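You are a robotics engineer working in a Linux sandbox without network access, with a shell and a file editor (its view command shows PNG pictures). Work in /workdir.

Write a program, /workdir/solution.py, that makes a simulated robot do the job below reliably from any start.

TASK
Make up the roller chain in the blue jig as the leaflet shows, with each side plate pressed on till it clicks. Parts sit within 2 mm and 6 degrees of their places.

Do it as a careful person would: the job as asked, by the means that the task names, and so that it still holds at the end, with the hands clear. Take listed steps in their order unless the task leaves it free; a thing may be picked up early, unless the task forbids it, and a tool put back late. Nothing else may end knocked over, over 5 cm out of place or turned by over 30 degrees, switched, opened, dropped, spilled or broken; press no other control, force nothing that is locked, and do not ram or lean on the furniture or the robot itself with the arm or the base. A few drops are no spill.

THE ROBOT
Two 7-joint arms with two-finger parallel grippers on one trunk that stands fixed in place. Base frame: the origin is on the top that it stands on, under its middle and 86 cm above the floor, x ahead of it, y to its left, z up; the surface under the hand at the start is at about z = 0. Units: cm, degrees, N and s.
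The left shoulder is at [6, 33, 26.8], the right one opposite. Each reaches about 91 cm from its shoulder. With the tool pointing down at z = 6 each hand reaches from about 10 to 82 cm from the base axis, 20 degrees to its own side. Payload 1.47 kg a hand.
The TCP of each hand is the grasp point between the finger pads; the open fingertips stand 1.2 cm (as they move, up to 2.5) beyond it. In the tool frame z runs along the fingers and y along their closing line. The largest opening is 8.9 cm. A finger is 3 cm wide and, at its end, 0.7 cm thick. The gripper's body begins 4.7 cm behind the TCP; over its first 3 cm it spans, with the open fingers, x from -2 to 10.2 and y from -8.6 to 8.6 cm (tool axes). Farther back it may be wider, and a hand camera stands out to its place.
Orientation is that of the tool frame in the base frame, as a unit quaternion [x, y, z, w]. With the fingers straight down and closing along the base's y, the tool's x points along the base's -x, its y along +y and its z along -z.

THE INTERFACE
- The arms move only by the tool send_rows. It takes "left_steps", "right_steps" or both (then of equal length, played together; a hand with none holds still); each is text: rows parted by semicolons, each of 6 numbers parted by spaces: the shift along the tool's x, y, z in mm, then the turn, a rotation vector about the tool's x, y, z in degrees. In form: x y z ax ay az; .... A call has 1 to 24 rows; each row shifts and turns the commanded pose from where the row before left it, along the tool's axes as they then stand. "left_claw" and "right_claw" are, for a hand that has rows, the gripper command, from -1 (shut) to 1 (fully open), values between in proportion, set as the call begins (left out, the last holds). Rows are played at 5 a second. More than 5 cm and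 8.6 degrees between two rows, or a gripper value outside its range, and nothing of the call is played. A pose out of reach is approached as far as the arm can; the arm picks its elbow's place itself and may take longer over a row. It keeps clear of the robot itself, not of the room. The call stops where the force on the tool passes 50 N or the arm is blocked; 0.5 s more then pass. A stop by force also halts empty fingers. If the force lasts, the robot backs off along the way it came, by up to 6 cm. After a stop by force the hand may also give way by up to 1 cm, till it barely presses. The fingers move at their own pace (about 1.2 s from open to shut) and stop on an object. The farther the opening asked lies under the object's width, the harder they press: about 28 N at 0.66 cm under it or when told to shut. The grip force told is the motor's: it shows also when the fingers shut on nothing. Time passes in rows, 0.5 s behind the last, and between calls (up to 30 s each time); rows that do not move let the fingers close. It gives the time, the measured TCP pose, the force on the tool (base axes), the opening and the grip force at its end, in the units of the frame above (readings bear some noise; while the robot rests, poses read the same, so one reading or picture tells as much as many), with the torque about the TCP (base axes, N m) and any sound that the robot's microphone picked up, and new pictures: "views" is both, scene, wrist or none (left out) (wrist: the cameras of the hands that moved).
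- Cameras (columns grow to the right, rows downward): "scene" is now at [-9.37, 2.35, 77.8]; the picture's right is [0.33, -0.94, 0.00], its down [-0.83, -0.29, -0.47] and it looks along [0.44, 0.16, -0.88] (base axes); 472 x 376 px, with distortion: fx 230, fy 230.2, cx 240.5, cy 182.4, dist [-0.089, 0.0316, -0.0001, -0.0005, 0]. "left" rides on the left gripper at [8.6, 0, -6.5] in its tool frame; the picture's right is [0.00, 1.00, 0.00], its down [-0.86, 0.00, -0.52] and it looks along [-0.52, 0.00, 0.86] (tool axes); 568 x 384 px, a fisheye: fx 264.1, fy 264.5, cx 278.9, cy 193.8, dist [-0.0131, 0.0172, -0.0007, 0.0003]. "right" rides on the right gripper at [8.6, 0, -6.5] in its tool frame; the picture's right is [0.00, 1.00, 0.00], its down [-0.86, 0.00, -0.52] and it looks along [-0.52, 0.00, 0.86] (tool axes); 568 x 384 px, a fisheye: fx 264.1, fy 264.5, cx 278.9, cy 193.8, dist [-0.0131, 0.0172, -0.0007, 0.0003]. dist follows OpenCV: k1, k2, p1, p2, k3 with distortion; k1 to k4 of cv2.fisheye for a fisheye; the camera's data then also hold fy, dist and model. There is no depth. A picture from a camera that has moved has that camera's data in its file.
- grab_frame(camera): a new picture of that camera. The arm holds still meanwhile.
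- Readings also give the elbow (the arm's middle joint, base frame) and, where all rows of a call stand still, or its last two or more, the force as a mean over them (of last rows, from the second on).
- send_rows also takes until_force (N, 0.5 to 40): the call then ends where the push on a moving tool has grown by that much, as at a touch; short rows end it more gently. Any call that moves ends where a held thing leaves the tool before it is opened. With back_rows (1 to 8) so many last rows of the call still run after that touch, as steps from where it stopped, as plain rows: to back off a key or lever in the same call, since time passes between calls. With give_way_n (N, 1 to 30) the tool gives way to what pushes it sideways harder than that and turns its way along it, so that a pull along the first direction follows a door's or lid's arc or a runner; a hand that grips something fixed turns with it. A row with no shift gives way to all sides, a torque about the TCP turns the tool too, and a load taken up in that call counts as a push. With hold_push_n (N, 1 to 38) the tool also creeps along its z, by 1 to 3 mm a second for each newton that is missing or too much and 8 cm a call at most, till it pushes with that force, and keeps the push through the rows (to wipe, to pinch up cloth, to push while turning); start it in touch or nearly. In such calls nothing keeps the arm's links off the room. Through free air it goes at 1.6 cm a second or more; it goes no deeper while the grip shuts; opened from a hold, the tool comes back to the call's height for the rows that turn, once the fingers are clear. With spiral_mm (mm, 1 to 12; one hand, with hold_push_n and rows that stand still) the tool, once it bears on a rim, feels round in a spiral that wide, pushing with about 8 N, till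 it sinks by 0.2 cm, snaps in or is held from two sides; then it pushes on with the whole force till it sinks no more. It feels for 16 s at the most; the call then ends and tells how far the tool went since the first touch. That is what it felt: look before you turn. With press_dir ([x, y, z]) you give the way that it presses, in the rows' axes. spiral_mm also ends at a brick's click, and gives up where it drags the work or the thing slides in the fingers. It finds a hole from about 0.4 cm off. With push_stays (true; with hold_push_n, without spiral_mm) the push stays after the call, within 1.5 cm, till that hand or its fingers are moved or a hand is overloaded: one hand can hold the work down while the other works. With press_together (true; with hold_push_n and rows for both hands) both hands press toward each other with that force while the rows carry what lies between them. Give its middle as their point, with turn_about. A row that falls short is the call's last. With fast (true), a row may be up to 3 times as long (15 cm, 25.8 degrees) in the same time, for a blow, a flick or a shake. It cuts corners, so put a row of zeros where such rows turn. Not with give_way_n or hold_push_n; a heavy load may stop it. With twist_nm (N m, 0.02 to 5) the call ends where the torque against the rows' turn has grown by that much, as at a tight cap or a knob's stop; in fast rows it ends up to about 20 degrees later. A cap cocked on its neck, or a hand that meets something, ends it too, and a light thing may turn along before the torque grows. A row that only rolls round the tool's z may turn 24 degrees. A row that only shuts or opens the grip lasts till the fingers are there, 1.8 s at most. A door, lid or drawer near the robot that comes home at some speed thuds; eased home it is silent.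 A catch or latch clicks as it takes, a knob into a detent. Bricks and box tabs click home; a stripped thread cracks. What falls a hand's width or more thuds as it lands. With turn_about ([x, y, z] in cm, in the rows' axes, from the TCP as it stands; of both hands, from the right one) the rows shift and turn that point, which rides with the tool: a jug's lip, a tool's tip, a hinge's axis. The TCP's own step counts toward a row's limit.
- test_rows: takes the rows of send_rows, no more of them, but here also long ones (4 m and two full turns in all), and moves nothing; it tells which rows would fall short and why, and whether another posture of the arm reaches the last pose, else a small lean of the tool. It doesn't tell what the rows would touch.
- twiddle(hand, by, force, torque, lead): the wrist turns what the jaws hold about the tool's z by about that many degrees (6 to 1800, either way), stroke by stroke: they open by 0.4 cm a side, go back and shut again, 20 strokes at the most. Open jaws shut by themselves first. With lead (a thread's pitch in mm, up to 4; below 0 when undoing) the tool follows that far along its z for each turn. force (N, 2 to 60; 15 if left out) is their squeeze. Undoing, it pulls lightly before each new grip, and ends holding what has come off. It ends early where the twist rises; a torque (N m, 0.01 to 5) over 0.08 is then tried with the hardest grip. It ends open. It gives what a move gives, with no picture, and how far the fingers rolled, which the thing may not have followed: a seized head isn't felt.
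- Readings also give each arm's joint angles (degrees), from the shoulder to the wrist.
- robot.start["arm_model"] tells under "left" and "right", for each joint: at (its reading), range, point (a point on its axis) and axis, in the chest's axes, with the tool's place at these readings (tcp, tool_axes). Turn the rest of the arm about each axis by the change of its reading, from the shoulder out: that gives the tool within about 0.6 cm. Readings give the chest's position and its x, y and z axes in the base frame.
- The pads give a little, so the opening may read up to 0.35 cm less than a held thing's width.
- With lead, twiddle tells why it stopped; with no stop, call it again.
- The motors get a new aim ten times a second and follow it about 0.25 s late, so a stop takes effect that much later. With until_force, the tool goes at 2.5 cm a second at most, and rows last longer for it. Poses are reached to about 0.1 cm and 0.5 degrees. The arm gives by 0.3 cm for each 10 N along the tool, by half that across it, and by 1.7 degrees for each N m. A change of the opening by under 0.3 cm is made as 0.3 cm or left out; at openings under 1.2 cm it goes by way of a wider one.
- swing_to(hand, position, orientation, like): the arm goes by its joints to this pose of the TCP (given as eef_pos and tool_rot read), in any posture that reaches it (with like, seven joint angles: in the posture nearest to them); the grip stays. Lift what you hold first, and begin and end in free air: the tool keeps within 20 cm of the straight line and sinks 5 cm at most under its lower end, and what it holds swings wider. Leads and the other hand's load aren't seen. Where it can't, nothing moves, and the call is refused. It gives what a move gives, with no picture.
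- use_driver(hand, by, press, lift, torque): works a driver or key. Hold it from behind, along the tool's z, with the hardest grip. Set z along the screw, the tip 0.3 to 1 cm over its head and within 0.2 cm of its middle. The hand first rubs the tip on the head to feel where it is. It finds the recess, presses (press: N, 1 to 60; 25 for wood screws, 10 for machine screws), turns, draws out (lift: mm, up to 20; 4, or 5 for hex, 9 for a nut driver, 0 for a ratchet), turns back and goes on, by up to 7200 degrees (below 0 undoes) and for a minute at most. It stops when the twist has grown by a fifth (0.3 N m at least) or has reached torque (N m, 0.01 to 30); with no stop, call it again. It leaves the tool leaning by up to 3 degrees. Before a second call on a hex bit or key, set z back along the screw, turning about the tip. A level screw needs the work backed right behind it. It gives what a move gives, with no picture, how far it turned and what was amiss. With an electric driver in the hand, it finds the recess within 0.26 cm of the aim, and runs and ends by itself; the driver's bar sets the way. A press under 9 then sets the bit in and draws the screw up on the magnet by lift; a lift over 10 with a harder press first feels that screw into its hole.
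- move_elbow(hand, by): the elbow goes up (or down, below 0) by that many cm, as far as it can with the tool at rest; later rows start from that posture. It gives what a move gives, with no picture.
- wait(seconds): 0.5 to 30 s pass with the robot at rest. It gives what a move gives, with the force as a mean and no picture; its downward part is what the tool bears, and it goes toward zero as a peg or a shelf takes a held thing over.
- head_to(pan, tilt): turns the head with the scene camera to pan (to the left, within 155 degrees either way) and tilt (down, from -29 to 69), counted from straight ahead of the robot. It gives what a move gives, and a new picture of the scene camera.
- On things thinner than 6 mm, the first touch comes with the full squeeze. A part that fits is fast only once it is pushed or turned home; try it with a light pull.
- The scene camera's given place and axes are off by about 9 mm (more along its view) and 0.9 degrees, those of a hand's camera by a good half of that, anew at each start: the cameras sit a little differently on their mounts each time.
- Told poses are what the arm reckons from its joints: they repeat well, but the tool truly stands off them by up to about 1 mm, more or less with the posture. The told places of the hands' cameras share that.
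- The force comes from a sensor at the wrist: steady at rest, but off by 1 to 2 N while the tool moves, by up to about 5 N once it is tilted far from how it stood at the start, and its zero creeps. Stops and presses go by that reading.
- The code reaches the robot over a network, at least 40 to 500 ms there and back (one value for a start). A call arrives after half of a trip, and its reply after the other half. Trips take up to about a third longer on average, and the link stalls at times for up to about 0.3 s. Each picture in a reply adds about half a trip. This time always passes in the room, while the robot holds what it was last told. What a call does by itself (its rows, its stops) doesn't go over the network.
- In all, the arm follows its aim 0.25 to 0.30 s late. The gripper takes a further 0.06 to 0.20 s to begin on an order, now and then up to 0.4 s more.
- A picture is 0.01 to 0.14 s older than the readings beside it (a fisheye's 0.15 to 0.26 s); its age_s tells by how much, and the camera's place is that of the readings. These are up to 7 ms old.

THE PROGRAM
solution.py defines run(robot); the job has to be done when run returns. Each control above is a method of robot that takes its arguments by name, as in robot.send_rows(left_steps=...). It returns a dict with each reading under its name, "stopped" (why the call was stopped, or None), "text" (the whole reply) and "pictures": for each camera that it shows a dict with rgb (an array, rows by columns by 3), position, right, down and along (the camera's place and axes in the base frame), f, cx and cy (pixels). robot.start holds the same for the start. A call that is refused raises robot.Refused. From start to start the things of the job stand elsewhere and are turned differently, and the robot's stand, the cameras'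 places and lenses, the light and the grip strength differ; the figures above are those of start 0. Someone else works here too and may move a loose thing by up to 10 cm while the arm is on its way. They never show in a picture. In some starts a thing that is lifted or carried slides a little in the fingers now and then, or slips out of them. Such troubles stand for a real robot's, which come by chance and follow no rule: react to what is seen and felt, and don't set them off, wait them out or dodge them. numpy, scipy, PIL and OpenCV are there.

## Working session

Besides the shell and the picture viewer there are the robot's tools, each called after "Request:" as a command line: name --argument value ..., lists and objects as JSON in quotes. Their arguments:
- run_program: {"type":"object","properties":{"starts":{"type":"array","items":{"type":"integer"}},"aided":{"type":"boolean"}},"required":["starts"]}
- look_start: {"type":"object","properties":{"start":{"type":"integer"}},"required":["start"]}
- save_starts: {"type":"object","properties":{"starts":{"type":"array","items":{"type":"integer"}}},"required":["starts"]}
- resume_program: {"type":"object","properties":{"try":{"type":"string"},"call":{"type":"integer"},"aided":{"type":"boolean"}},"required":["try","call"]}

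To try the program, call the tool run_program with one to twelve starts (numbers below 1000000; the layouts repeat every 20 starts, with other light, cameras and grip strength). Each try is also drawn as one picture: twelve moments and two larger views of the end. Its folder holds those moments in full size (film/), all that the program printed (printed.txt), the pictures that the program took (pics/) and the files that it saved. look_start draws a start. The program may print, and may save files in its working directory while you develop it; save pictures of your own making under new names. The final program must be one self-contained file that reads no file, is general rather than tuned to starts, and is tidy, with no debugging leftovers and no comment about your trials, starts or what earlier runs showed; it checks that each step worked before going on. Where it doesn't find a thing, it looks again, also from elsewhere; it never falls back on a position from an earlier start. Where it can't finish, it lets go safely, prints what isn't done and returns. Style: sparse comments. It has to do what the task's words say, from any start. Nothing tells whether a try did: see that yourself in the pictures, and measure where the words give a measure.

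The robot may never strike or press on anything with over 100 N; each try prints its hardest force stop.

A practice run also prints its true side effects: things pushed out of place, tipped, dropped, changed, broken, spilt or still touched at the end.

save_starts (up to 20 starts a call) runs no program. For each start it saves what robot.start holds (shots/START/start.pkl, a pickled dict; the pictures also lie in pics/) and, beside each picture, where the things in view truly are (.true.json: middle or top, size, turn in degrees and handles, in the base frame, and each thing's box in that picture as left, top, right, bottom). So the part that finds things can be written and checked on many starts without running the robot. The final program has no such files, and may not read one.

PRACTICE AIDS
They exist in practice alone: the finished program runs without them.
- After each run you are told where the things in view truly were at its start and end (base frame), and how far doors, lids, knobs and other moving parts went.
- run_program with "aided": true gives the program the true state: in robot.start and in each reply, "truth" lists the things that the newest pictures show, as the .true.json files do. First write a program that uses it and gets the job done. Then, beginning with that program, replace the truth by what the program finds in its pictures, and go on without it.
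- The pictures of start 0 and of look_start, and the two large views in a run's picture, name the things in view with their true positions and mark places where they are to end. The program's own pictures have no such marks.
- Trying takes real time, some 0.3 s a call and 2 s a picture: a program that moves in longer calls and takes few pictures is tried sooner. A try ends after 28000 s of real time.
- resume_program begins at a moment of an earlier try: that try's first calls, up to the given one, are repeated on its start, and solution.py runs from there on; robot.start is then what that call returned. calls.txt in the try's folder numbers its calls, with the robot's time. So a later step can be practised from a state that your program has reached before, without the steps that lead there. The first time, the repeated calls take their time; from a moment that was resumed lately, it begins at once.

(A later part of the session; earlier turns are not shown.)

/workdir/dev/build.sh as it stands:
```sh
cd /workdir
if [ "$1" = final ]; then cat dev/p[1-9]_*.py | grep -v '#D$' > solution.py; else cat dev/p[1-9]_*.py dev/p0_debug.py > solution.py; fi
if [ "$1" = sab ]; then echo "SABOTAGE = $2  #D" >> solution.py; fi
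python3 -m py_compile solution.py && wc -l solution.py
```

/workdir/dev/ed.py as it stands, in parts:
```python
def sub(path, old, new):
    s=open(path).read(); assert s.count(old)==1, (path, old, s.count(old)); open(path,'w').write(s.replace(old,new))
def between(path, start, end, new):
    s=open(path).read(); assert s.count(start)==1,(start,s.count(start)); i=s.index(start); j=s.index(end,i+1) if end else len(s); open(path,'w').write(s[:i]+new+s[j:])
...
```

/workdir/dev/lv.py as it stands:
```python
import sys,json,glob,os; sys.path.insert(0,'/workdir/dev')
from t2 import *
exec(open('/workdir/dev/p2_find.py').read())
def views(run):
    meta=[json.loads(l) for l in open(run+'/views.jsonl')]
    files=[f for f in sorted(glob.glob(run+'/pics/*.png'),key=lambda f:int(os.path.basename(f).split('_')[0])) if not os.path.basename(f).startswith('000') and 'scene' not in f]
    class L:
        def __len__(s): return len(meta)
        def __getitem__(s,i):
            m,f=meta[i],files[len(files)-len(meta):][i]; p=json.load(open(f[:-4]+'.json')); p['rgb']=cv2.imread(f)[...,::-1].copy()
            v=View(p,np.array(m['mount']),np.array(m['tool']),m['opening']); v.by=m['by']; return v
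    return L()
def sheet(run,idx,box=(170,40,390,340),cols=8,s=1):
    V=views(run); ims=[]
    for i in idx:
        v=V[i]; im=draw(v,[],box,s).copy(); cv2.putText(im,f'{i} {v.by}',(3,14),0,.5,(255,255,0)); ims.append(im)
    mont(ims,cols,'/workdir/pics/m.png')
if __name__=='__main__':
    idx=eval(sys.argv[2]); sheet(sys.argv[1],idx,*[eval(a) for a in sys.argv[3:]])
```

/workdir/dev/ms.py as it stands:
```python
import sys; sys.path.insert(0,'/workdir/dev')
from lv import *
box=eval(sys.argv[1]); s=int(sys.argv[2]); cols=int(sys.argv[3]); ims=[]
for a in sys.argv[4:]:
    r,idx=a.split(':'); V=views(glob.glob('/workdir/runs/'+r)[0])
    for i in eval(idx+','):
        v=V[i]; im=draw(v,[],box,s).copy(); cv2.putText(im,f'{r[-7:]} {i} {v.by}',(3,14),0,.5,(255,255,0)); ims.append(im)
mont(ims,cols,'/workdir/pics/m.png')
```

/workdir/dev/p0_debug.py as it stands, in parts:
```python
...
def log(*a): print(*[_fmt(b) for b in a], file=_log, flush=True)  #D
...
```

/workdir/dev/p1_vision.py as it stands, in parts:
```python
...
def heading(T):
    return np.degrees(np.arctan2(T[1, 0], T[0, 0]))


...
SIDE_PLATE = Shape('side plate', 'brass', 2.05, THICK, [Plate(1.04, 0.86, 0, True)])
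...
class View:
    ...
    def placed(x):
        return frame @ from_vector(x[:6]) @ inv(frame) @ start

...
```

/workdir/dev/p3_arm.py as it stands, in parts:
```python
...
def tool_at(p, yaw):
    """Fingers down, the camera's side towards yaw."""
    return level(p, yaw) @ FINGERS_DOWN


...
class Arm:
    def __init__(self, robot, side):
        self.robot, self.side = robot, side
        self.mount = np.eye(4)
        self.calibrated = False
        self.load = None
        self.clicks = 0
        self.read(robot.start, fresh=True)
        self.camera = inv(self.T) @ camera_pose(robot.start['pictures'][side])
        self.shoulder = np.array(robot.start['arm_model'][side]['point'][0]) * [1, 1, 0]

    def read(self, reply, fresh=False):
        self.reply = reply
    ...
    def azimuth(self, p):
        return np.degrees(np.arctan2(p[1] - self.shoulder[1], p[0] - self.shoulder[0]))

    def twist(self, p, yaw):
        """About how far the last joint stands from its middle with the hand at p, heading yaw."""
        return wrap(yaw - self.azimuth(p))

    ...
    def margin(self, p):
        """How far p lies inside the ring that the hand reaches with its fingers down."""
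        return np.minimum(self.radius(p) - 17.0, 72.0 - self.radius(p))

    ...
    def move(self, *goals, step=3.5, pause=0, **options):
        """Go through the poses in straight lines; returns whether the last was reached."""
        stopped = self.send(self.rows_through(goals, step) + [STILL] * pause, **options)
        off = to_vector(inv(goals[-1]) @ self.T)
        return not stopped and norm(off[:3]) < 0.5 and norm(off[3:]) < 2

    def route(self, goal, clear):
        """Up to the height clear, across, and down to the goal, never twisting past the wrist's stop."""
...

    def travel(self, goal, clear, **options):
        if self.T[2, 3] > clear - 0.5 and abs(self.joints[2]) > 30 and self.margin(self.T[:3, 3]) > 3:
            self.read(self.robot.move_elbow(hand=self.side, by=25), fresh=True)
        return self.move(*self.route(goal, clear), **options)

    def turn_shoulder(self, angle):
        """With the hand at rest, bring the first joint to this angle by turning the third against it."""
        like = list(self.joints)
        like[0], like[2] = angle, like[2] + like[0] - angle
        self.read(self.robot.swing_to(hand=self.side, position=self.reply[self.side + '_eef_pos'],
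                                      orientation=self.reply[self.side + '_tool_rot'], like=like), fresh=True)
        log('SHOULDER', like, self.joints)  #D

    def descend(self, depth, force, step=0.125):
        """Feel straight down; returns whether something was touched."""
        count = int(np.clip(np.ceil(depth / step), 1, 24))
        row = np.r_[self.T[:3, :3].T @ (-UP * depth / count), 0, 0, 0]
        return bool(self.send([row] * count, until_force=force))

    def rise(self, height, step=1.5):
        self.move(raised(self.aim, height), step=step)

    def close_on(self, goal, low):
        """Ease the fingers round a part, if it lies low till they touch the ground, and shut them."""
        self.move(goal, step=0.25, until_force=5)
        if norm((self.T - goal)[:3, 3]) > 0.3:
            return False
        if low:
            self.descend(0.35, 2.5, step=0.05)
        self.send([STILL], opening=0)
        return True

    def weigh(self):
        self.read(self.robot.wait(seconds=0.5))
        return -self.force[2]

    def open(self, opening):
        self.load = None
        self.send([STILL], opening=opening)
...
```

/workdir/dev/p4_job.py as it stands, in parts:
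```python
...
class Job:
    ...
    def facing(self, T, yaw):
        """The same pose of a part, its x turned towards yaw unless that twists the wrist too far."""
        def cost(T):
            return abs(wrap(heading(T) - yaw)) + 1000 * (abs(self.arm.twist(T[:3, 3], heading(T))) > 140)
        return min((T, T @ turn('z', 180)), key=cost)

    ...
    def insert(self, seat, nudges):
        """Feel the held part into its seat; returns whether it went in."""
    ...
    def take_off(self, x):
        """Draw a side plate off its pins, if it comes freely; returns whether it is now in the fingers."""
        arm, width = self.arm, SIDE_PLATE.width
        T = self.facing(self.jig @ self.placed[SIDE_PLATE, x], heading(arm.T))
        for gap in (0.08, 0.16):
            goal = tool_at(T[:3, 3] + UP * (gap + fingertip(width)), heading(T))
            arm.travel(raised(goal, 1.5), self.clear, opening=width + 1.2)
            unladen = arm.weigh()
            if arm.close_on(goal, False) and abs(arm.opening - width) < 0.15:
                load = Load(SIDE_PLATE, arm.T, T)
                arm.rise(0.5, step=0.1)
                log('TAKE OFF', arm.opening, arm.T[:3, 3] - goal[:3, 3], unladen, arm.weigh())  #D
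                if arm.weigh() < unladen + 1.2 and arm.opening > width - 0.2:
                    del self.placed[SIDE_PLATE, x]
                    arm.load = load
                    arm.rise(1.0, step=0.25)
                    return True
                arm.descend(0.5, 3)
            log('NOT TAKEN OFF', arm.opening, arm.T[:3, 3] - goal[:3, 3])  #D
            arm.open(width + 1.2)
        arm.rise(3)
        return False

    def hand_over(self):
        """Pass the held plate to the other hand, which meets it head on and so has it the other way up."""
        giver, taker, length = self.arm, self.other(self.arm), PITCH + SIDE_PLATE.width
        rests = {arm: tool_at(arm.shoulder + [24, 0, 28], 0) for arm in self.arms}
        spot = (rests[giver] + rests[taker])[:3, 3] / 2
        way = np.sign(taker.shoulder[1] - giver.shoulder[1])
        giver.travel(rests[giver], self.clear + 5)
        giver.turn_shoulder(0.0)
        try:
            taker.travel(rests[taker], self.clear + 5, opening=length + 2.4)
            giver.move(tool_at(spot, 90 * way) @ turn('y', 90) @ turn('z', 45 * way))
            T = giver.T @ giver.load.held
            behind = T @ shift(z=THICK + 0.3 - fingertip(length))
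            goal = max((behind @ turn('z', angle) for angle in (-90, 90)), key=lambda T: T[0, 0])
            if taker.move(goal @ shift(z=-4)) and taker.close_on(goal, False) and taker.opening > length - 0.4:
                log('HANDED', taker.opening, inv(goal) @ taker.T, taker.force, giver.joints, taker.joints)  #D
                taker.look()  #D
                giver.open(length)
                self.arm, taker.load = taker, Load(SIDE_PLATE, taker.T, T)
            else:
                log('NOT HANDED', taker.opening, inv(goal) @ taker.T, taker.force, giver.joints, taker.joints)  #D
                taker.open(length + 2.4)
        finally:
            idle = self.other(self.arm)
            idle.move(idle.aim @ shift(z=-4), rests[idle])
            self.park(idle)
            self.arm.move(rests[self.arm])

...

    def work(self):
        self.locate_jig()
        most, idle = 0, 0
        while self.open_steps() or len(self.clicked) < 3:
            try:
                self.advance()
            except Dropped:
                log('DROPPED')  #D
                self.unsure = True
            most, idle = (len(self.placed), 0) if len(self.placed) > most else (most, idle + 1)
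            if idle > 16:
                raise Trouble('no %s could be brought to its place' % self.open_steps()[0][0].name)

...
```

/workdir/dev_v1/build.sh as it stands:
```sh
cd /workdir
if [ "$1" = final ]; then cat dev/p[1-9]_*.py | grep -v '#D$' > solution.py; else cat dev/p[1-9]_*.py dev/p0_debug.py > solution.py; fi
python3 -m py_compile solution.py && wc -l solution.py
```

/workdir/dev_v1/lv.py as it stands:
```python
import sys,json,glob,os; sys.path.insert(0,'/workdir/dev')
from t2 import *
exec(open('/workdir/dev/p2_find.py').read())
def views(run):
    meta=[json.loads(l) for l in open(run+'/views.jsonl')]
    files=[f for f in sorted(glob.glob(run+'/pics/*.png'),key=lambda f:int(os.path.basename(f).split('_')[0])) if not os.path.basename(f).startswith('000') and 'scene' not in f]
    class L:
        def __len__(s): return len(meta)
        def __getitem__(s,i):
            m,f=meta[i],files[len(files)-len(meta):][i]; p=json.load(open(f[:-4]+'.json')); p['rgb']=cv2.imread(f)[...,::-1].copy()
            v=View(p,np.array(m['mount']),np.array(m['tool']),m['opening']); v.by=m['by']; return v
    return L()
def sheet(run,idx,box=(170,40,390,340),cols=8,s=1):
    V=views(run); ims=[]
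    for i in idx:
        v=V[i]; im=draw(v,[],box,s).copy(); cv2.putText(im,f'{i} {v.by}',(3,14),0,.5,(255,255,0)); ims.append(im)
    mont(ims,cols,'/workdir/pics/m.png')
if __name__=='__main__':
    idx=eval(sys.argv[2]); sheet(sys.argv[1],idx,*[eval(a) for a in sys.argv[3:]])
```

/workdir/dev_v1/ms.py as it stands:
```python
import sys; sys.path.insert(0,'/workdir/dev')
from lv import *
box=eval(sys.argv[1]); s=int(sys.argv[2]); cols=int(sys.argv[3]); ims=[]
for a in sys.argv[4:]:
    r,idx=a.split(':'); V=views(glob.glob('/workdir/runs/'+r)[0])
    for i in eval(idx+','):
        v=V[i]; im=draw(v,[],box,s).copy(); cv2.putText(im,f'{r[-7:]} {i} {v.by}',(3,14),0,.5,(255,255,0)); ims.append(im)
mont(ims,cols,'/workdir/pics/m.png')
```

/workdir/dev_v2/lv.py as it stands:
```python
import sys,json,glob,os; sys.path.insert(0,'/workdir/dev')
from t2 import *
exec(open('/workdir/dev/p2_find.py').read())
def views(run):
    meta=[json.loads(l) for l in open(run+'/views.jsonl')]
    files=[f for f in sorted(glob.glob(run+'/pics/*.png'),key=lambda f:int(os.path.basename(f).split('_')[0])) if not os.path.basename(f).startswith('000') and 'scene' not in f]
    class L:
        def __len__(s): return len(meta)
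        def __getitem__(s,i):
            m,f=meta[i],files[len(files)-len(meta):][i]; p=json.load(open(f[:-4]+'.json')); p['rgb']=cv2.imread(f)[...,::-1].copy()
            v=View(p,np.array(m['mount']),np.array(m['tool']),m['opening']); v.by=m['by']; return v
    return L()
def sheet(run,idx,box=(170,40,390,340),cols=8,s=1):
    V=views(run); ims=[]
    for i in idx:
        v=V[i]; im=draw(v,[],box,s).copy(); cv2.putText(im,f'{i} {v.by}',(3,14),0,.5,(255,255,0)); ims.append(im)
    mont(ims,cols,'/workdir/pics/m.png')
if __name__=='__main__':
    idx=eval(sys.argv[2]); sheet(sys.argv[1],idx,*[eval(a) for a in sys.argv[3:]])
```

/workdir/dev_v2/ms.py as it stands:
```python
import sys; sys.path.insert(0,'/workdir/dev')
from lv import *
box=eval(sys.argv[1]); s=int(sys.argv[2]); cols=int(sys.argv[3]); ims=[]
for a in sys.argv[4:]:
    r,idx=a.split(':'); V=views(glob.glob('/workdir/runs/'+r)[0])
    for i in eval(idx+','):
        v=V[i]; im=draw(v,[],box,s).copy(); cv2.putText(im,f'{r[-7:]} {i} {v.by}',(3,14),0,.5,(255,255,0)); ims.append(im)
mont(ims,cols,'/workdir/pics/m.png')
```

View /workdir/runs/019_start51/film.png

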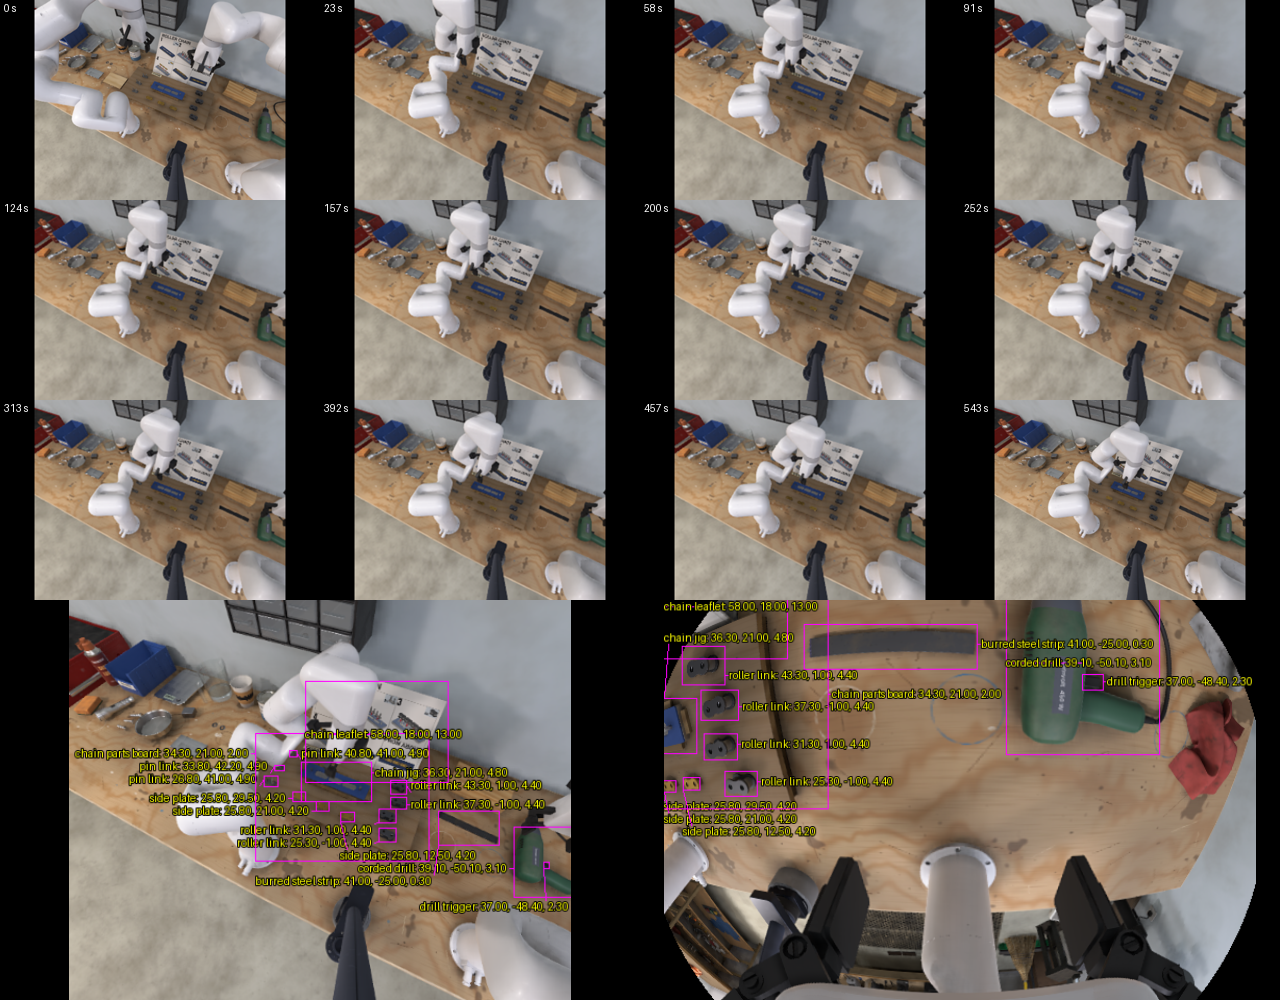

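```bash
cd /workdir && sed -n 262,335p runs/019_start48/log.txt | cut -c1-230; grep -h -E "TAKE" runs/*/log.txt
```

```text
  view 130 t=974.5 locate right w 3.60 q 69 34 7 91 -5 54 -10
part s [0.04 10.52 -0.75 0.00 0.00 -0.26] [0.95 0.87] lean 0.50
  view 131 t=980.5 grab right w 1.99 q 69 37 7 92 -6 50 -10
SABOTAGE side plate jig [-1.84 1.98] -3.22
DROPPED
  view 132 t=995.9 survey left w 8.88 q 4 -45 -33 157 -25 64 -99
  view 133 t=1000.2 survey left w 8.88 q 10 -45 6 162 5 63 -78
  view 134 t=1003.1 survey left w 8.88 q 18 -19 31 142 12 54 -50
SURVEY s(8.4 10.9 89 0.95) s(-1.5 5.6 97 0.89)
  view 135 t=1009.8 confirm left w 6.00 q 3 -36 3 166 2 50 -84
placed r [-0.02 0.07 -0.04 0.00 -0.00 -0.41] 0.78 share 0.96
  view 136 t=1012.0 confirm left w 6.00 q -2 -36 -2 166 -1 50 -94
placed r [-0.04 0.04 -0.04 -0.00 0.00 -0.11] 0.83 share 0.94
  view 137 t=1014.6 pick left w 3.60 q 5 -55 7 178 6 56 -77
  view 138 t=1017.3 locate left w 3.60 q 13 -44 13 176 13 48 -68
part s [-1.47 5.62 -1.62 -0.00 -0.00 -173.06] [0.95 0.92] lean 0.33
NO ROOM
AWKWARD
  view 139 t=1021.7 views_round left w 8.88 q 24 -50 -2 171 -1 59 -118
  view 140 t=1026.7 views_round left w 8.88 q 1 -54 24 170 22 62 -17
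  view 141 t=1031.6 views_round left w 8.88 q -21 -67 45 168 43 75 83
votes 1.00 [-1.62 5.47 -1.46]
askew side plate [-1.53 5.62 -1.38 -0.00 -0.00 -90.07] tilt 2.02 up [-0.04 -0.00 1.00] scores [0.89 0.89 0.89 0.89 0.88 0.51] T [25.71 24.43 3.21 -1.55 -1.67 96.68]
pinch 5 merit -1.54 yaw 6.69 pitch 0.00 along -1.20 room 0.25 bite 0.14 skew 0.05 askew 25.00 w 4.61
pinched 4.51 [0.08 -0.08 -0.10]
SET DOWN [-14.00 6.00 -1.50 -0.00 -0.00 -90.04] pitch 0 short -0.06
  view 142 t=1073.0 survey left w 8.88 q 33 -17 16 142 6 53 -44
  view 143 t=1076.3 survey left w 8.88 q 21 -45 -4 162 -3 63 -69
  view 144 t=1079.7 survey left w 8.88 q 3 -44 -31 157 -24 64 -99
SURVEY s(-14.0 5.7 110 0.98) s(8.5 10.9 88 0.98)
  view 145 t=1085.2 confirm left w 6.00 q 4 -37 2 166 2 50 -83
placed r [0.01 0.04 -0.03 -0.00 -0.00 -0.34] 0.80 share 0.96
  view 146 t=1087.3 confirm left w 6.00 q -1 -37 -3 166 -2 50 -93
placed r [-0.01 0.03 -0.05 0.00 0.00 0.45] 0.84 share 0.94
  view 147 t=1090.5 pick left w 3.60 q 19 -40 26 169 22 49 -44
  view 148 t=1093.3 locate left w 3.60 q 22 -25 28 163 18 40 -55
part s [-13.98 6.10 -1.56 0.00 0.00 179.95] [0.94 0.93] lean 0.62
  view 149 t=1100.5 grab left w 1.99 q 20 -17 30 165 17 30 -54
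  view 150 t=1105.7 place left w 1.99 q 3 -37 2 167 1 49 -86
held s 0.85 0.81 px 0.08
  view 151 t=1108.4 place left w 1.99 q 9 -32 7 166 6 45 -78
held s 0.85 0.80 px 0.21
jig [-0.03 0.01 0.02 0.00 0.03 -0.14] [0.95 0.99]
INSERT s 0 0 [0.03 -0.04 0.02] [-1.20 0.20 0.80]
  view 152 t=1120.8 confirm left w 6.00 q 7 -36 5 166 4 49 -80
placed s [0.06 0.04 -0.02 0.00 -0.00 1.21] 0.81 share 0.73
touch [0.00 -0.02 0.04]
PRESS [0.00 -0.01 0.02] [-2.30 0.50 40.30] False [-0.95 -0.31 2.03]
touch [0.04 -0.03 0.03]
PRESS [0.03 -0.03 0.00] [-4.10 0.90 40.10] False [-0.86 -0.31 1.91]
touch [0.04 -0.02 0.03]
PRESS [0.11 -0.01 0.02] [-2.60 2.30 41.10] False [-0.83 -0.31 2.03]
NOT TAKEN OFF 0.55 [0.10 -0.08 0.43]
  NOTE t=1203.4 close_on [31.47 25.85 10.16] stopped in row 1 (left hand): the held thing left the tool; the commanded pose is now the measured one
NOT TAKEN OFF 0.00 [0.13 -0.06 0.45]
SHOULDER [15.00 -29.40 -57.60 139.30 -0.40 70.20 0.40] [-1.30 -36.20 -33.60 138.30 -19.60 74.10 18.70]
  view 153 t=1217.6 pick right w 3.55 q 69 40 10 80 -7 60 -8
  view 154 t=1220.3 locate right w 3.55 q 72 54 9 57 -8 69 -8
part s [8.55 10.53 -0.75 -0.00 -0.03 -0.28] [0.96 0.86] lean 0.54
  view 155 t=1226.4 grab right w 1.99 q 72 56 10 60 -9 64 -8
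  view 156 t=1230.8 place right w 1.99 q 59 40 10 77 -7 62 -19
held s 0.81 0.78 px 0.06
  view 157 t=1233.3 place right w 1.99 q 62 53 10 57 -8 69 -18
held s 0.81 0.76 px 0.07
jig [-0.08 -0.05 -0.02 0.01 -0.09 -0.07] [0.90 0.93]
INSERT s 0 0 [0.10 0.00 -0.20] [0.10 -0.40 1.40]
  view 158 t=1245.7 confirm right w 6.00 q 61 47 10 64 -8 68 -18
placed s [-0.02 -0.04 -0.01 0.00 0.00 -0.18] 0.78 share 0.74
touch [0.04 0.04 0.18]
  NOTE t=1269.1 press [31.44 30.94 9.76] heard: snap
PRESS [0.04 -0.02 0.04] [-1.00 -2.60 25.10] True [-0.20 0.57 2.27]
  view 159 t=1274.4 withdraw right w 8.88 q 70 51 -4 45 3 82 67
TAKE OFF 1.99 [0.03 0.03 0.49] 0.40 0.60
TAKE OFF 1.99 [0.08 0.02 0.52] 1.20 1.60
TAKE OFF 2.01 [0.03 0.02 0.44] 0.10 0.60
TAKE OFF 2.01 [0.03 0.00 0.48] -0.00 0.40
TAKE OFF 2.00 [-0.05 0.02 0.42] -0.10 -0.10
TAKE OFF 2.00 [0.01 -0.03 0.44] 0.20 -0.10
TAKE OFF 2.00 [0.07 0.02 0.46] -0.00 -0.10
TAKE OFF 2.00 [0.01 -0.00 0.49] -0.30 0.60
TAKE OFF 2.00 [0.03 -0.01 0.47] -0.30 -0.00
TAKE OFF 2.00 [0.04 -0.05 0.51] -0.10 0.30
TAKE OFF 2.00 [0.06 0.02 0.54] -0.50 -0.50
TAKE OFF 2.00 [0.04 -0.03 0.45] -0.40 -0.30
TAKE OFF 2.00 [-0.03 -0.08 0.49] 0.70 0.90
TAKE OFF 2.00 [0.05 0.03 0.50] 1.00 1.20
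TAKE OFF 2.00 [-0.02 -0.02 0.46] 1.10 1.30
TAKE OFF 2.00 [-0.00 -0.01 0.51] -0.70 -0.50
TAKE OFF 2.00 [-0.04 0.03 0.54] -1.20 -1.00
TAKE OFF 2.01 [-0.00 0.01 0.53] -0.00 0.30
TAKE OFF 2.01 [0.02 -0.03 0.48] -0.20 -0.10
TAKE OFF 2.00 [0.02 -0.03 0.38] 1.00 1.30
TAKE OFF 2.00 [0.01 0.06 0.41] 0.20 0.70
TAKE OFF 1.99 [0.02 0.07 0.47] -0.20 0.20
NOT TAKEN OFF 0.55 [0.10 -0.08 0.43]
NOT TAKEN OFF 0.00 [0.13 -0.06 0.45]
```

```bash
cd /workdir && python3 dev/ms.py "(180,110,380,290)" 3 2 "019_start48:152,156,158,159"; grep -n -E "11[6-9][0-9]\.|12[01][0-9]\." runs/019_start48/calls.txt | tail -32 | tr '\n' ';'
```

```text
907:907 1175.5 s send_rows;908:908 1176.3 s send_rows;909:909 1177.1 s send_rows;910:910 1177.9 s send_rows;911:911 1178.7 s send_rows;912:912 1179.6 s send_rows;913:913 1180.4 s send_rows;914:914 1181.2 s send_rows;915:915 1182.0 s send_rows;916:916 1182.8 s send_rows;917:917 1183.8 s send_rows;918:918 1184.6 s send_rows;919:919 1185.4 s send_rows;920:920 1186.8 s send_rows;921:921 1187.8 s send_rows;922:922 1191.1 s send_rows;923:923 1192.1 s wait;924:924 1193.9 s send_rows;925:925 1195.3 s send_rows;926:926 1197.6 s send_rows;927:927 1198.6 s send_rows;928:928 1199.7 s wait;929:929 1201.3 s send_rows;930:930 1203.4 s send_rows;931:931 1204.8 s send_rows;932:932 1205.9 s send_rows;933:933 1210.1 s send_rows;934:934 1211.7 s swing_to;935:935 1216.5 s send_rows;936:936 1217.6 s wait;937:937 1217.6 s grab_frame;938:938 1219.3 s send_rows;
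```

View /workdir/pics/m.png

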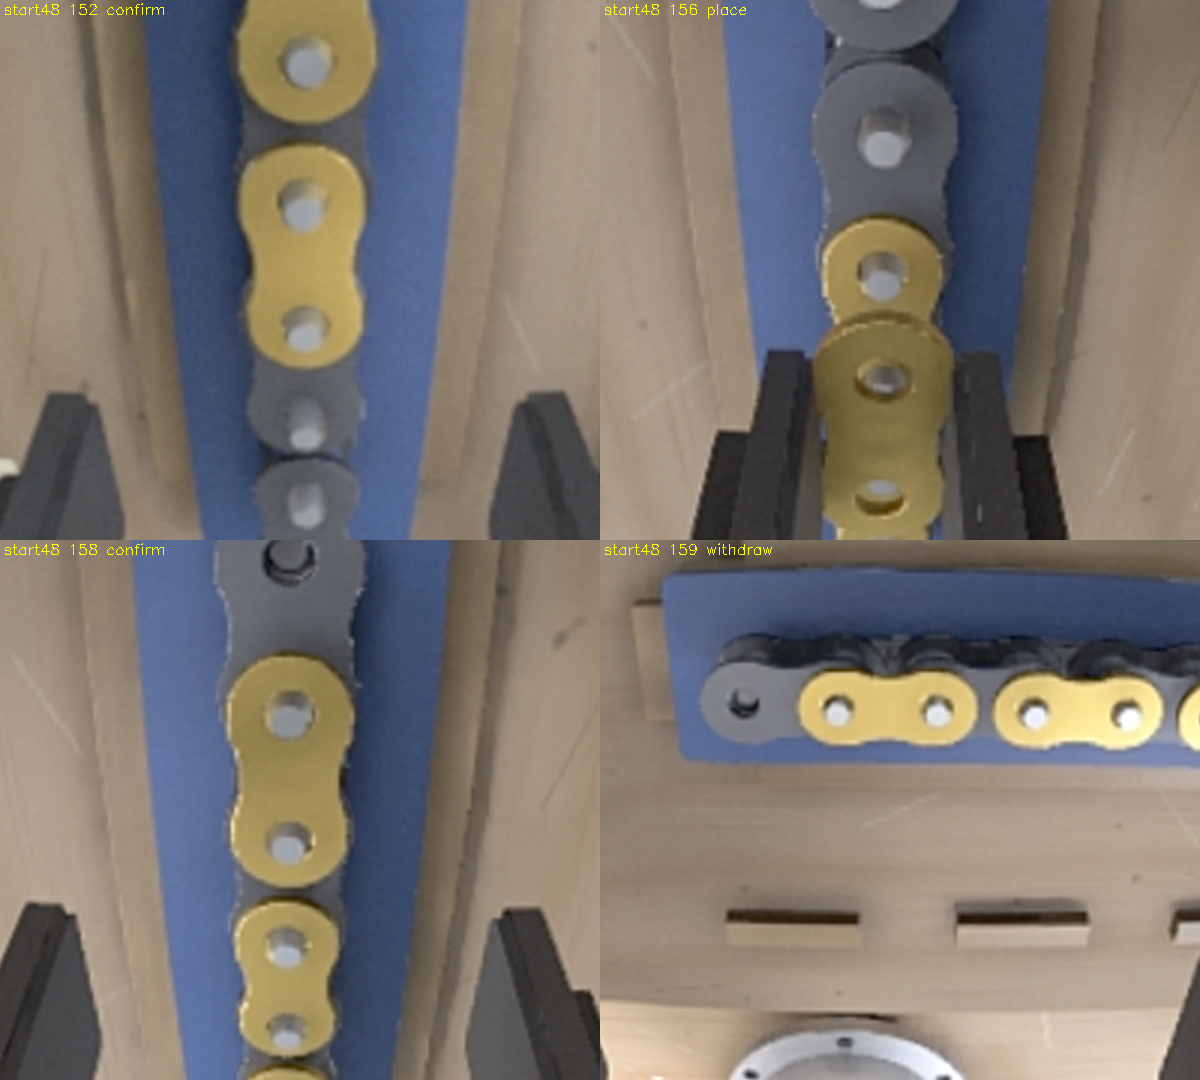

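```bash
cd /workdir && cat > solution.py <<'E'
def show(tag, r):
    print(tag, r['t'], r['left_eef_pos'], r['left_tool_rot'], r['left_grip_width'], r['left_finger_force'], r['left_contact_force'], r.get('stopped'))
def run(robot):
    show('start', robot.start)
    robot.grab_frame(camera='left')
    for claw in (-0.45, -0.52, -0.6, -0.68, -1):
        show(claw, robot.send_rows(left_steps='0 0 0 0 0 0', left_claw=claw))
    robot.grab_frame(camera='left')
E
```

```text
(no output)
```

Request:
resume_program --try "019_start48" --call 924

```text
start 48: the program ran to its end; ended at 1200 s after 7 calls; force stops 0; side effects: chain pins1 is still touched; chain plate1 is still touched; picture: runs/021_start48/film.png
truly, at the start (base frame, cm): pin link middle [35.8, 46.0, 4.9], turned -86.0 degrees; pin link middle [28.8, 47.2, 4.9], turned -96.0 degrees; pin link middle [21.8, 46.0, 4.9], turned -87.0 degrees; roller link middle [38.3, 6.0, 4.4], turned -93.0 degrees; roller link middle [32.3, 4.0, 4.4], turned -85.0 degrees; roller link middle [26.3, 6.0, 4.4], turned -88.0 degrees; roller link middle [20.3, 4.0, 4.4], turned -95.0 degrees; side plate middle [20.8, 34.5, 4.2], turned -90.0 degrees; side plate middle [20.8, 26.0, 4.2], turned -90.0 degrees; side plate middle [20.8, 17.5, 4.2], turned -90.0 degrees; bottom second sixteen-drawer parts cabinet drawer middle [56.3, 54.9, 38.9], slid to 0.0 (shut 0.0, open 12.5); bottom third sixteen-drawer parts cabinet drawer middle [56.3, 45.2, 38.9], slid to 0.0 (shut 0.0, open 12.5); bottom right sixteen-drawer parts cabinet drawer middle [56.3, 35.5, 38.9], slid to 0.0 (shut 0.0, open 12.5); paint can lid middle [53.0, 65.0, 9.8], turned -90.0 degrees; chain leaflet middle [53.0, 23.0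, 13.0], turned -90.0 degrees; nail middle [51.0, -20.0, 8.1], slid to 0.0 (shut 0.0, open 3.6)
truly, at the end (base frame, cm): pin link middle [31.3, 20.8, 6.1], turned -90.0 degrees; pin link middle [31.4, 25.9, 6.1], turned -90.0 degrees; pin link middle [31.4, 30.9, 6.1], turned -90.0 degrees; roller link middle [31.4, 23.4, 5.9], turned -91.0 degrees; roller link middle [31.4, 28.4, 5.9], turned -89.0 degrees; roller link middle [31.3, 18.3, 5.9], turned -90.0 degrees; roller link middle [31.4, 33.6, 5.9], turned -91.0 degrees; side plate middle [20.8, 34.5, 4.2], turned -90.0 degrees; side plate middle [31.4, 25.9, 7.2], turned -90.0 degrees; side plate middle [31.3, 20.8, 7.2], turned -90.0 degrees; chain jig middle [31.4, 25.9, 4.8], turned -90.0 degrees; chain parts board middle [29.3, 26.0, 2.0], turned -90.0 degrees; chain leaflet middle [53.0, 23.0, 13.0], turned -90.0 degrees; corded drill middle [34.1, -45.1, 3.1], turned -180.0 degrees; drill trigger middle [32.1, -43.4, 2.3], slid to -0.0 (shut 0.0, open 0.8); drill chuck middle [45.6, -38.5, 3.1], turned to 0.0 degrees (shut 0.0, open 360.0)
truly, parts that move: bottom second sixteen-drawer parts cabinet drawer slides from 0 (shut) to 125 (open) mm: 0 at the start, 0 to 0 on the way, 0 at the end; bottom third sixteen-drawer parts cabinet drawer slides from 0 (shut) to 125 (open) mm: 0 at the start, 0 to 0 on the way, 0 at the end; bottom right sixteen-drawer parts cabinet drawer slides from 0 (shut) to 125 (open) mm: 0 at the start, 0 to 0 on the way, 0 at the end; nail slides from 0 (shut) to 36 (open) mm: 0 at the start, 0 to 0 on the way, 0 at the end; drill chuck turns from 0 (shut) to 360 (open) degrees: 0 at the start, 0 to 0 on the way, 0 at the end; drill trigger slides from 0 (shut) to 8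 (open) mm: -0 at the start, -0 to -0 on the way, -0 at the end
start 1193.9 [31.38, 25.86, 9.58] [-0.707, 0.708, -0.001, 0.001] 3.19 0.0 [-0.3, 0.5, 0.0] None
-0.45 1195.0 [31.38, 25.86, 9.69] [0.71, -0.705, 0.001, -0.001] 2.4 0.0 [-0.3, 0.3, 0.2] None
-0.52 1196.4 [31.38, 25.86, 9.69] [0.71, -0.705, 0.001, -0.001] 2.09 0.0 [-0.2, 0.3, 0.1] None
-0.6 1197.8 [31.4, 25.86, 9.7] [0.709, -0.705, 0.001, 0.0] 1.97 15.9 [-1.2, 0.8, 3.0] None
-0.68 1198.6 [31.4, 25.86, 9.7] [0.709, -0.705, 0.001, 0.0] 1.97 15.9 [-1.2, 0.7, 2.9] None
-1 1200.0 [31.4, 25.86, 9.82] [0.709, -0.705, 0.003, -0.001] 0.79 18.8 [-1.5, -0.3, 5.7] None
```

```bash
cd /workdir && python3 - <<'E'
import sys; sys.path.insert(0,'dev')
from ed import *
sub(J,'''        T = self.facing(self.jig @ self.placed[SIDE_PLATE, x], heading(arm.T))
        for gap in (0.08, 0.16):
''','''        T, gap = self.facing(self.jig @ self.placed[SIDE_PLATE, x], heading(arm.T)), 0.06
        for _ in range(4):
''')
sub(J,'''            log('NOT TAKEN OFF', arm.opening, arm.T[:3, 3] - goal[:3, 3])  #D
''','''            log('NOT TAKEN OFF', arm.opening, arm.T[:3, 3] - goal[:3, 3])  #D
            # Too low, the fingers catch the roller links; too high, they ride off the plate.
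            gap += 0.06 if arm.opening > width - 0.2 else -0.08
''')
sub(A,'''        self.shoulder = np.array(robot.start['arm_model'][side]['point'][0]) * [1, 1, 0]
''','''        self.shoulder = np.array(robot.start['arm_model'][side]['point'][0]) * [1, 1, 0]
        self.rest = tool_at(self.shoulder + [24, 0, 28], 0)
''')
between(A,'    def travel(self','    def descend(self','''    def travel(self, goal, clear, **options):
        if self.T[2, 3] > clear - 0.5 and abs(self.joints[2]) > 30 and self.margin(self.T[:3, 3]) > 3:
            self.read(self.robot.move_elbow(hand=self.side, by=25), fresh=True)
        if self.move(*self.route(goal, clear), **options):
            return True
        return self.unwind() and self.move(*self.route(goal, clear), **options)

    def swing(self, T, like):
        """Go to the pose by the joints, in the posture nearest to like; returns whether the arm went."""
        try:
            reply = self.robot.swing_to(hand=self.side, position=T[:3, 3].tolist(), like=[float(q) for q in like],
                                        orientation=Rot.from_matrix(T[:3, :3]).as_quat().tolist())
        except self.robot.Refused:
            log('SWING REFUSED', like, self.joints)  #D
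            return False
        self.read(reply, fresh=True)
        log('SHOULDER', like, self.joints)  #D
        return True

    def turn_shoulder(self, angle):
        """With the hand at rest, bring the first joint to this angle by turning the third against it."""
        like = list(self.joints)
        like[0], like[2] = angle, like[2] + like[0] - angle
        self.swing(self.T, like)

    def plain_posture(self, T):
        """Rough joint angles for T with the elbow up and the forearm not rolled."""
        return np.array([-self.azimuth(T[:3, 3]), -40, 0, 140, 0, 90, self.twist(T[:3, 3], heading(T))])

    def unwind(self):
        """Swing the arm to rest if it is wound far out of the plain posture; returns whether it did."""
        if abs(self.joints - self.plain_posture(self.T))[[2, 4, 5, 6]].max() < 90:
            return False
        log('UNWIND', self.T, self.joints)  #D
        self.rise(max(0.0, self.rest[2, 3] - self.T[2, 3]))
        return self.T[2, 3] > self.rest[2, 3] - 8 and self.swing(self.rest, self.plain_posture(self.rest))

''')
sub(J,'''        rests = {arm: tool_at(arm.shoulder + [24, 0, 28], 0) for arm in self.arms}
        spot = (rests[giver] + rests[taker])[:3, 3] / 2
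''','''        spot = (giver.rest + taker.rest)[:3, 3] / 2
''')
sub(J,'rests[giver]','giver.rest'); sub(J,'rests[taker]','taker.rest'); sub(J,'rests[idle]','idle.rest'); sub(J,'rests[self.arm]','self.arm.rest')
sub(J,'''    def work(self):
''','''    def work(self):
        for arm in self.arms:
            arm.unwind()
''')
E
grep -n -A3 "def descend" dev/p3_arm.py | head; grep -n "rests" dev/p4_job.py; sh dev/build.sh
```

```text
182:    def descend(self, depth, force, step=0.125):
183-        """Feel straight down; returns whether something was touched."""
184-        count = int(np.clip(np.ceil(depth / step), 1, 24))
185-        row = np.r_[self.T[:3, :3].T @ (-UP * depth / count), 0, 0, 0]
1557 solution.py
```

Request:
save_starts --starts '[200,201,202,203,204,205,206,207,208,209,210,211,212,213,214,215,216,217,218,219]'

```text
shots/200: start.pkl, pics/000_scene.true.json, pics/000_right.true.json, pics/000_left.true.json
shots/201: start.pkl, pics/000_scene.true.json, pics/000_right.true.json, pics/000_left.true.json
shots/202: start.pkl, pics/000_scene.true.json, pics/000_right.true.json, pics/000_left.true.json
shots/203: start.pkl, pics/000_scene.true.json, pics/000_right.true.json, pics/000_left.true.json
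shots/204: start.pkl, pics/000_scene.true.json, pics/000_right.true.json, pics/000_left.true.json
shots/205: start.pkl, pics/000_scene.true.json, pics/000_right.true.json, pics/000_left.true.json
shots/206: start.pkl, pics/000_scene.true.json, pics/000_right.true.json, pics/000_left.true.json
shots/207: start.pkl, pics/000_scene.true.json, pics/000_right.true.json, pics/000_left.true.json
shots/208: start.pkl, pics/000_scene.true.json, pics/000_right.true.json, pics/000_left.true.json
shots/209: start.pkl, pics/000_scene.true.json, pics/000_right.true.json, pics/000_left.true.json
shots/210: start.pkl, pics/000_scene.true.json, pics/000_right.true.json, pics/000_left.true.json
shots/211: start.pkl, pics/000_scene.true.json, pics/000_right.true.json, pics/000_left.true.json
shots/212: start.pkl, pics/000_scene.true.json, pics/000_right.true.json, pics/000_left.true.json
shots/213: start.pkl, pics/000_scene.true.json, pics/000_right.true.json, pics/000_left.true.json
shots/214: start.pkl, pics/000_scene.true.json, pics/000_right.true.json, pics/000_left.true.json
shots/215: start.pkl, pics/000_scene.true.json, pics/000_right.true.json, pics/000_left.true.json
shots/216: start.pkl, pics/000_scene.true.json, pics/000_right.true.json, pics/000_left.true.json
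shots/217: start.pkl, pics/000_scene.true.json, pics/000_right.true.json, pics/000_left.true.json
shots/218: start.pkl, pics/000_scene.true.json, pics/000_right.true.json, pics/000_left.true.json
shots/219: start.pkl, pics/000_scene.true.json, pics/000_right.true.json, pics/000_left.true.json
```

Request:
save_starts --starts '[220,221,222,223,224,225,226,227,228,229,230,231,232,233,234,235,236,237,238,239]'

```text
shots/220: start.pkl, pics/000_scene.true.json, pics/000_right.true.json, pics/000_left.true.json
shots/221: start.pkl, pics/000_scene.true.json, pics/000_right.true.json, pics/000_left.true.json
shots/222: start.pkl, pics/000_scene.true.json, pics/000_right.true.json, pics/000_left.true.json
shots/223: start.pkl, pics/000_scene.true.json, pics/000_right.true.json, pics/000_left.true.json
shots/224: start.pkl, pics/000_scene.true.json, pics/000_right.true.json, pics/000_left.true.json
shots/225: start.pkl, pics/000_scene.true.json, pics/000_right.true.json, pics/000_left.true.json
shots/226: start.pkl, pics/000_scene.true.json, pics/000_right.true.json, pics/000_left.true.json
shots/227: start.pkl, pics/000_scene.true.json, pics/000_right.true.json, pics/000_left.true.json
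shots/228: start.pkl, pics/000_scene.true.json, pics/000_right.true.json, pics/000_left.true.json
shots/229: start.pkl, pics/000_scene.true.json, pics/000_right.true.json, pics/000_left.true.json
shots/230: start.pkl, pics/000_scene.true.json, pics/000_right.true.json, pics/000_left.true.json
shots/231: start.pkl, pics/000_scene.true.json, pics/000_right.true.json, pics/000_left.true.json
shots/232: start.pkl, pics/000_scene.true.json, pics/000_right.true.json, pics/000_left.true.json
shots/233: start.pkl, pics/000_scene.true.json, pics/000_right.true.json, pics/000_left.true.json
shots/234: start.pkl, pics/000_scene.true.json, pics/000_right.true.json, pics/000_left.true.json
shots/235: start.pkl, pics/000_scene.true.json, pics/000_right.true.json, pics/000_left.true.json
shots/236: start.pkl, pics/000_scene.true.json, pics/000_right.true.json, pics/000_left.true.json
shots/237: start.pkl, pics/000_scene.true.json, pics/000_right.true.json, pics/000_left.true.json
shots/238: start.pkl, pics/000_scene.true.json, pics/000_right.true.json, pics/000_left.true.json
shots/239: start.pkl, pics/000_scene.true.json, pics/000_right.true.json, pics/000_left.true.json
```

Request:
save_starts --starts '[240,241,242,243,244,245,246,247,248,249,250,251,252,253,254,255,256,257,258,259]'

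```text
shots/240: start.pkl, pics/000_scene.true.json, pics/000_right.true.json, pics/000_left.true.json
shots/241: start.pkl, pics/000_scene.true.json, pics/000_right.true.json, pics/000_left.true.json
shots/242: start.pkl, pics/000_scene.true.json, pics/000_right.true.json, pics/000_left.true.json
shots/243: start.pkl, pics/000_scene.true.json, pics/000_right.true.json, pics/000_left.true.json
shots/244: start.pkl, pics/000_scene.true.json, pics/000_right.true.json, pics/000_left.true.json
shots/245: start.pkl, pics/000_scene.true.json, pics/000_right.true.json, pics/000_left.true.json
shots/246: start.pkl, pics/000_scene.true.json, pics/000_right.true.json, pics/000_left.true.json
shots/247: start.pkl, pics/000_scene.true.json, pics/000_right.true.json, pics/000_left.true.json
shots/248: start.pkl, pics/000_scene.true.json, pics/000_right.true.json, pics/000_left.true.json
shots/249: start.pkl, pics/000_scene.true.json, pics/000_right.true.json, pics/000_left.true.json
shots/250: start.pkl, pics/000_scene.true.json, pics/000_right.true.json, pics/000_left.true.json
shots/251: start.pkl, pics/000_scene.true.json, pics/000_right.true.json, pics/000_left.true.json
shots/252: start.pkl, pics/000_scene.true.json, pics/000_right.true.json, pics/000_left.true.json
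shots/253: start.pkl, pics/000_scene.true.json, pics/000_right.true.json, pics/000_left.true.json
shots/254: start.pkl, pics/000_scene.true.json, pics/000_right.true.json, pics/000_left.true.json
shots/255: start.pkl, pics/000_scene.true.json, pics/000_right.true.json, pics/000_left.true.json
shots/256: start.pkl, pics/000_scene.true.json, pics/000_right.true.json, pics/000_left.true.json
shots/257: start.pkl, pics/000_scene.true.json, pics/000_right.true.json, pics/000_left.true.json
shots/258: start.pkl, pics/000_scene.true.json, pics/000_right.true.json, pics/000_left.true.json
shots/259: start.pkl, pics/000_scene.true.json, pics/000_right.true.json, pics/000_left.true.json
```

Request:
save_starts --starts '[260,261,262,263,264,265,266,267,268,269,270,271,272,273,274,275,276,277,278,279]'

```text
shots/260: start.pkl, pics/000_scene.true.json, pics/000_right.true.json, pics/000_left.true.json
shots/261: start.pkl, pics/000_scene.true.json, pics/000_right.true.json, pics/000_left.true.json
shots/262: start.pkl, pics/000_scene.true.json, pics/000_right.true.json, pics/000_left.true.json
shots/263: start.pkl, pics/000_scene.true.json, pics/000_right.true.json, pics/000_left.true.json
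shots/264: start.pkl, pics/000_scene.true.json, pics/000_right.true.json, pics/000_left.true.json
shots/265: start.pkl, pics/000_scene.true.json, pics/000_right.true.json, pics/000_left.true.json
shots/266: start.pkl, pics/000_scene.true.json, pics/000_right.true.json, pics/000_left.true.json
shots/267: start.pkl, pics/000_scene.true.json, pics/000_right.true.json, pics/000_left.true.json
shots/268: start.pkl, pics/000_scene.true.json, pics/000_right.true.json, pics/000_left.true.json
shots/269: start.pkl, pics/000_scene.true.json, pics/000_right.true.json, pics/000_left.true.json
shots/270: start.pkl, pics/000_scene.true.json, pics/000_right.true.json, pics/000_left.true.json
shots/271: start.pkl, pics/000_scene.true.json, pics/000_right.true.json, pics/000_left.true.json
shots/272: start.pkl, pics/000_scene.true.json, pics/000_right.true.json, pics/000_left.true.json
shots/273: start.pkl, pics/000_scene.true.json, pics/000_right.true.json, pics/000_left.true.json
shots/274: start.pkl, pics/000_scene.true.json, pics/000_right.true.json, pics/000_left.true.json
shots/275: start.pkl, pics/000_scene.true.json, pics/000_right.true.json, pics/000_left.true.json
shots/276: start.pkl, pics/000_scene.true.json, pics/000_right.true.json, pics/000_left.true.json
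shots/277: start.pkl, pics/000_scene.true.json, pics/000_right.true.json, pics/000_left.true.json
shots/278: start.pkl, pics/000_scene.true.json, pics/000_right.true.json, pics/000_left.true.json
shots/279: start.pkl, pics/000_scene.true.json, pics/000_right.true.json, pics/000_left.true.json
```

Request:
save_starts --starts '[280,281,282,283,284,285,286,287,288,289,290,291,292,293,294,295,296,297,298,299]'

```text
shots/280: start.pkl, pics/000_scene.true.json, pics/000_right.true.json, pics/000_left.true.json
shots/281: start.pkl, pics/000_scene.true.json, pics/000_right.true.json, pics/000_left.true.json
shots/282: start.pkl, pics/000_scene.true.json, pics/000_right.true.json, pics/000_left.true.json
shots/283: start.pkl, pics/000_scene.true.json, pics/000_right.true.json, pics/000_left.true.json
shots/284: start.pkl, pics/000_scene.true.json, pics/000_right.true.json, pics/000_left.true.json
shots/285: start.pkl, pics/000_scene.true.json, pics/000_right.true.json, pics/000_left.true.json
shots/286: start.pkl, pics/000_scene.true.json, pics/000_right.true.json, pics/000_left.true.json
shots/287: start.pkl, pics/000_scene.true.json, pics/000_right.true.json, pics/000_left.true.json
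shots/288: start.pkl, pics/000_scene.true.json, pics/000_right.true.json, pics/000_left.true.json
shots/289: start.pkl, pics/000_scene.true.json, pics/000_right.true.json, pics/000_left.true.json
shots/290: start.pkl, pics/000_scene.true.json, pics/000_right.true.json, pics/000_left.true.json
shots/291: start.pkl, pics/000_scene.true.json, pics/000_right.true.json, pics/000_left.true.json
shots/292: start.pkl, pics/000_scene.true.json, pics/000_right.true.json, pics/000_left.true.json
shots/293: start.pkl, pics/000_scene.true.json, pics/000_right.true.json, pics/000_left.true.json
shots/294: start.pkl, pics/000_scene.true.json, pics/000_right.true.json, pics/000_left.true.json
shots/295: start.pkl, pics/000_scene.true.json, pics/000_right.true.json, pics/000_left.true.json
shots/296: start.pkl, pics/000_scene.true.json, pics/000_right.true.json, pics/000_left.true.json
shots/297: start.pkl, pics/000_scene.true.json, pics/000_right.true.json, pics/000_left.true.json
shots/298: start.pkl, pics/000_scene.true.json, pics/000_right.true.json, pics/000_left.true.json
shots/299: start.pkl, pics/000_scene.true.json, pics/000_right.true.json, pics/000_left.true.json
```

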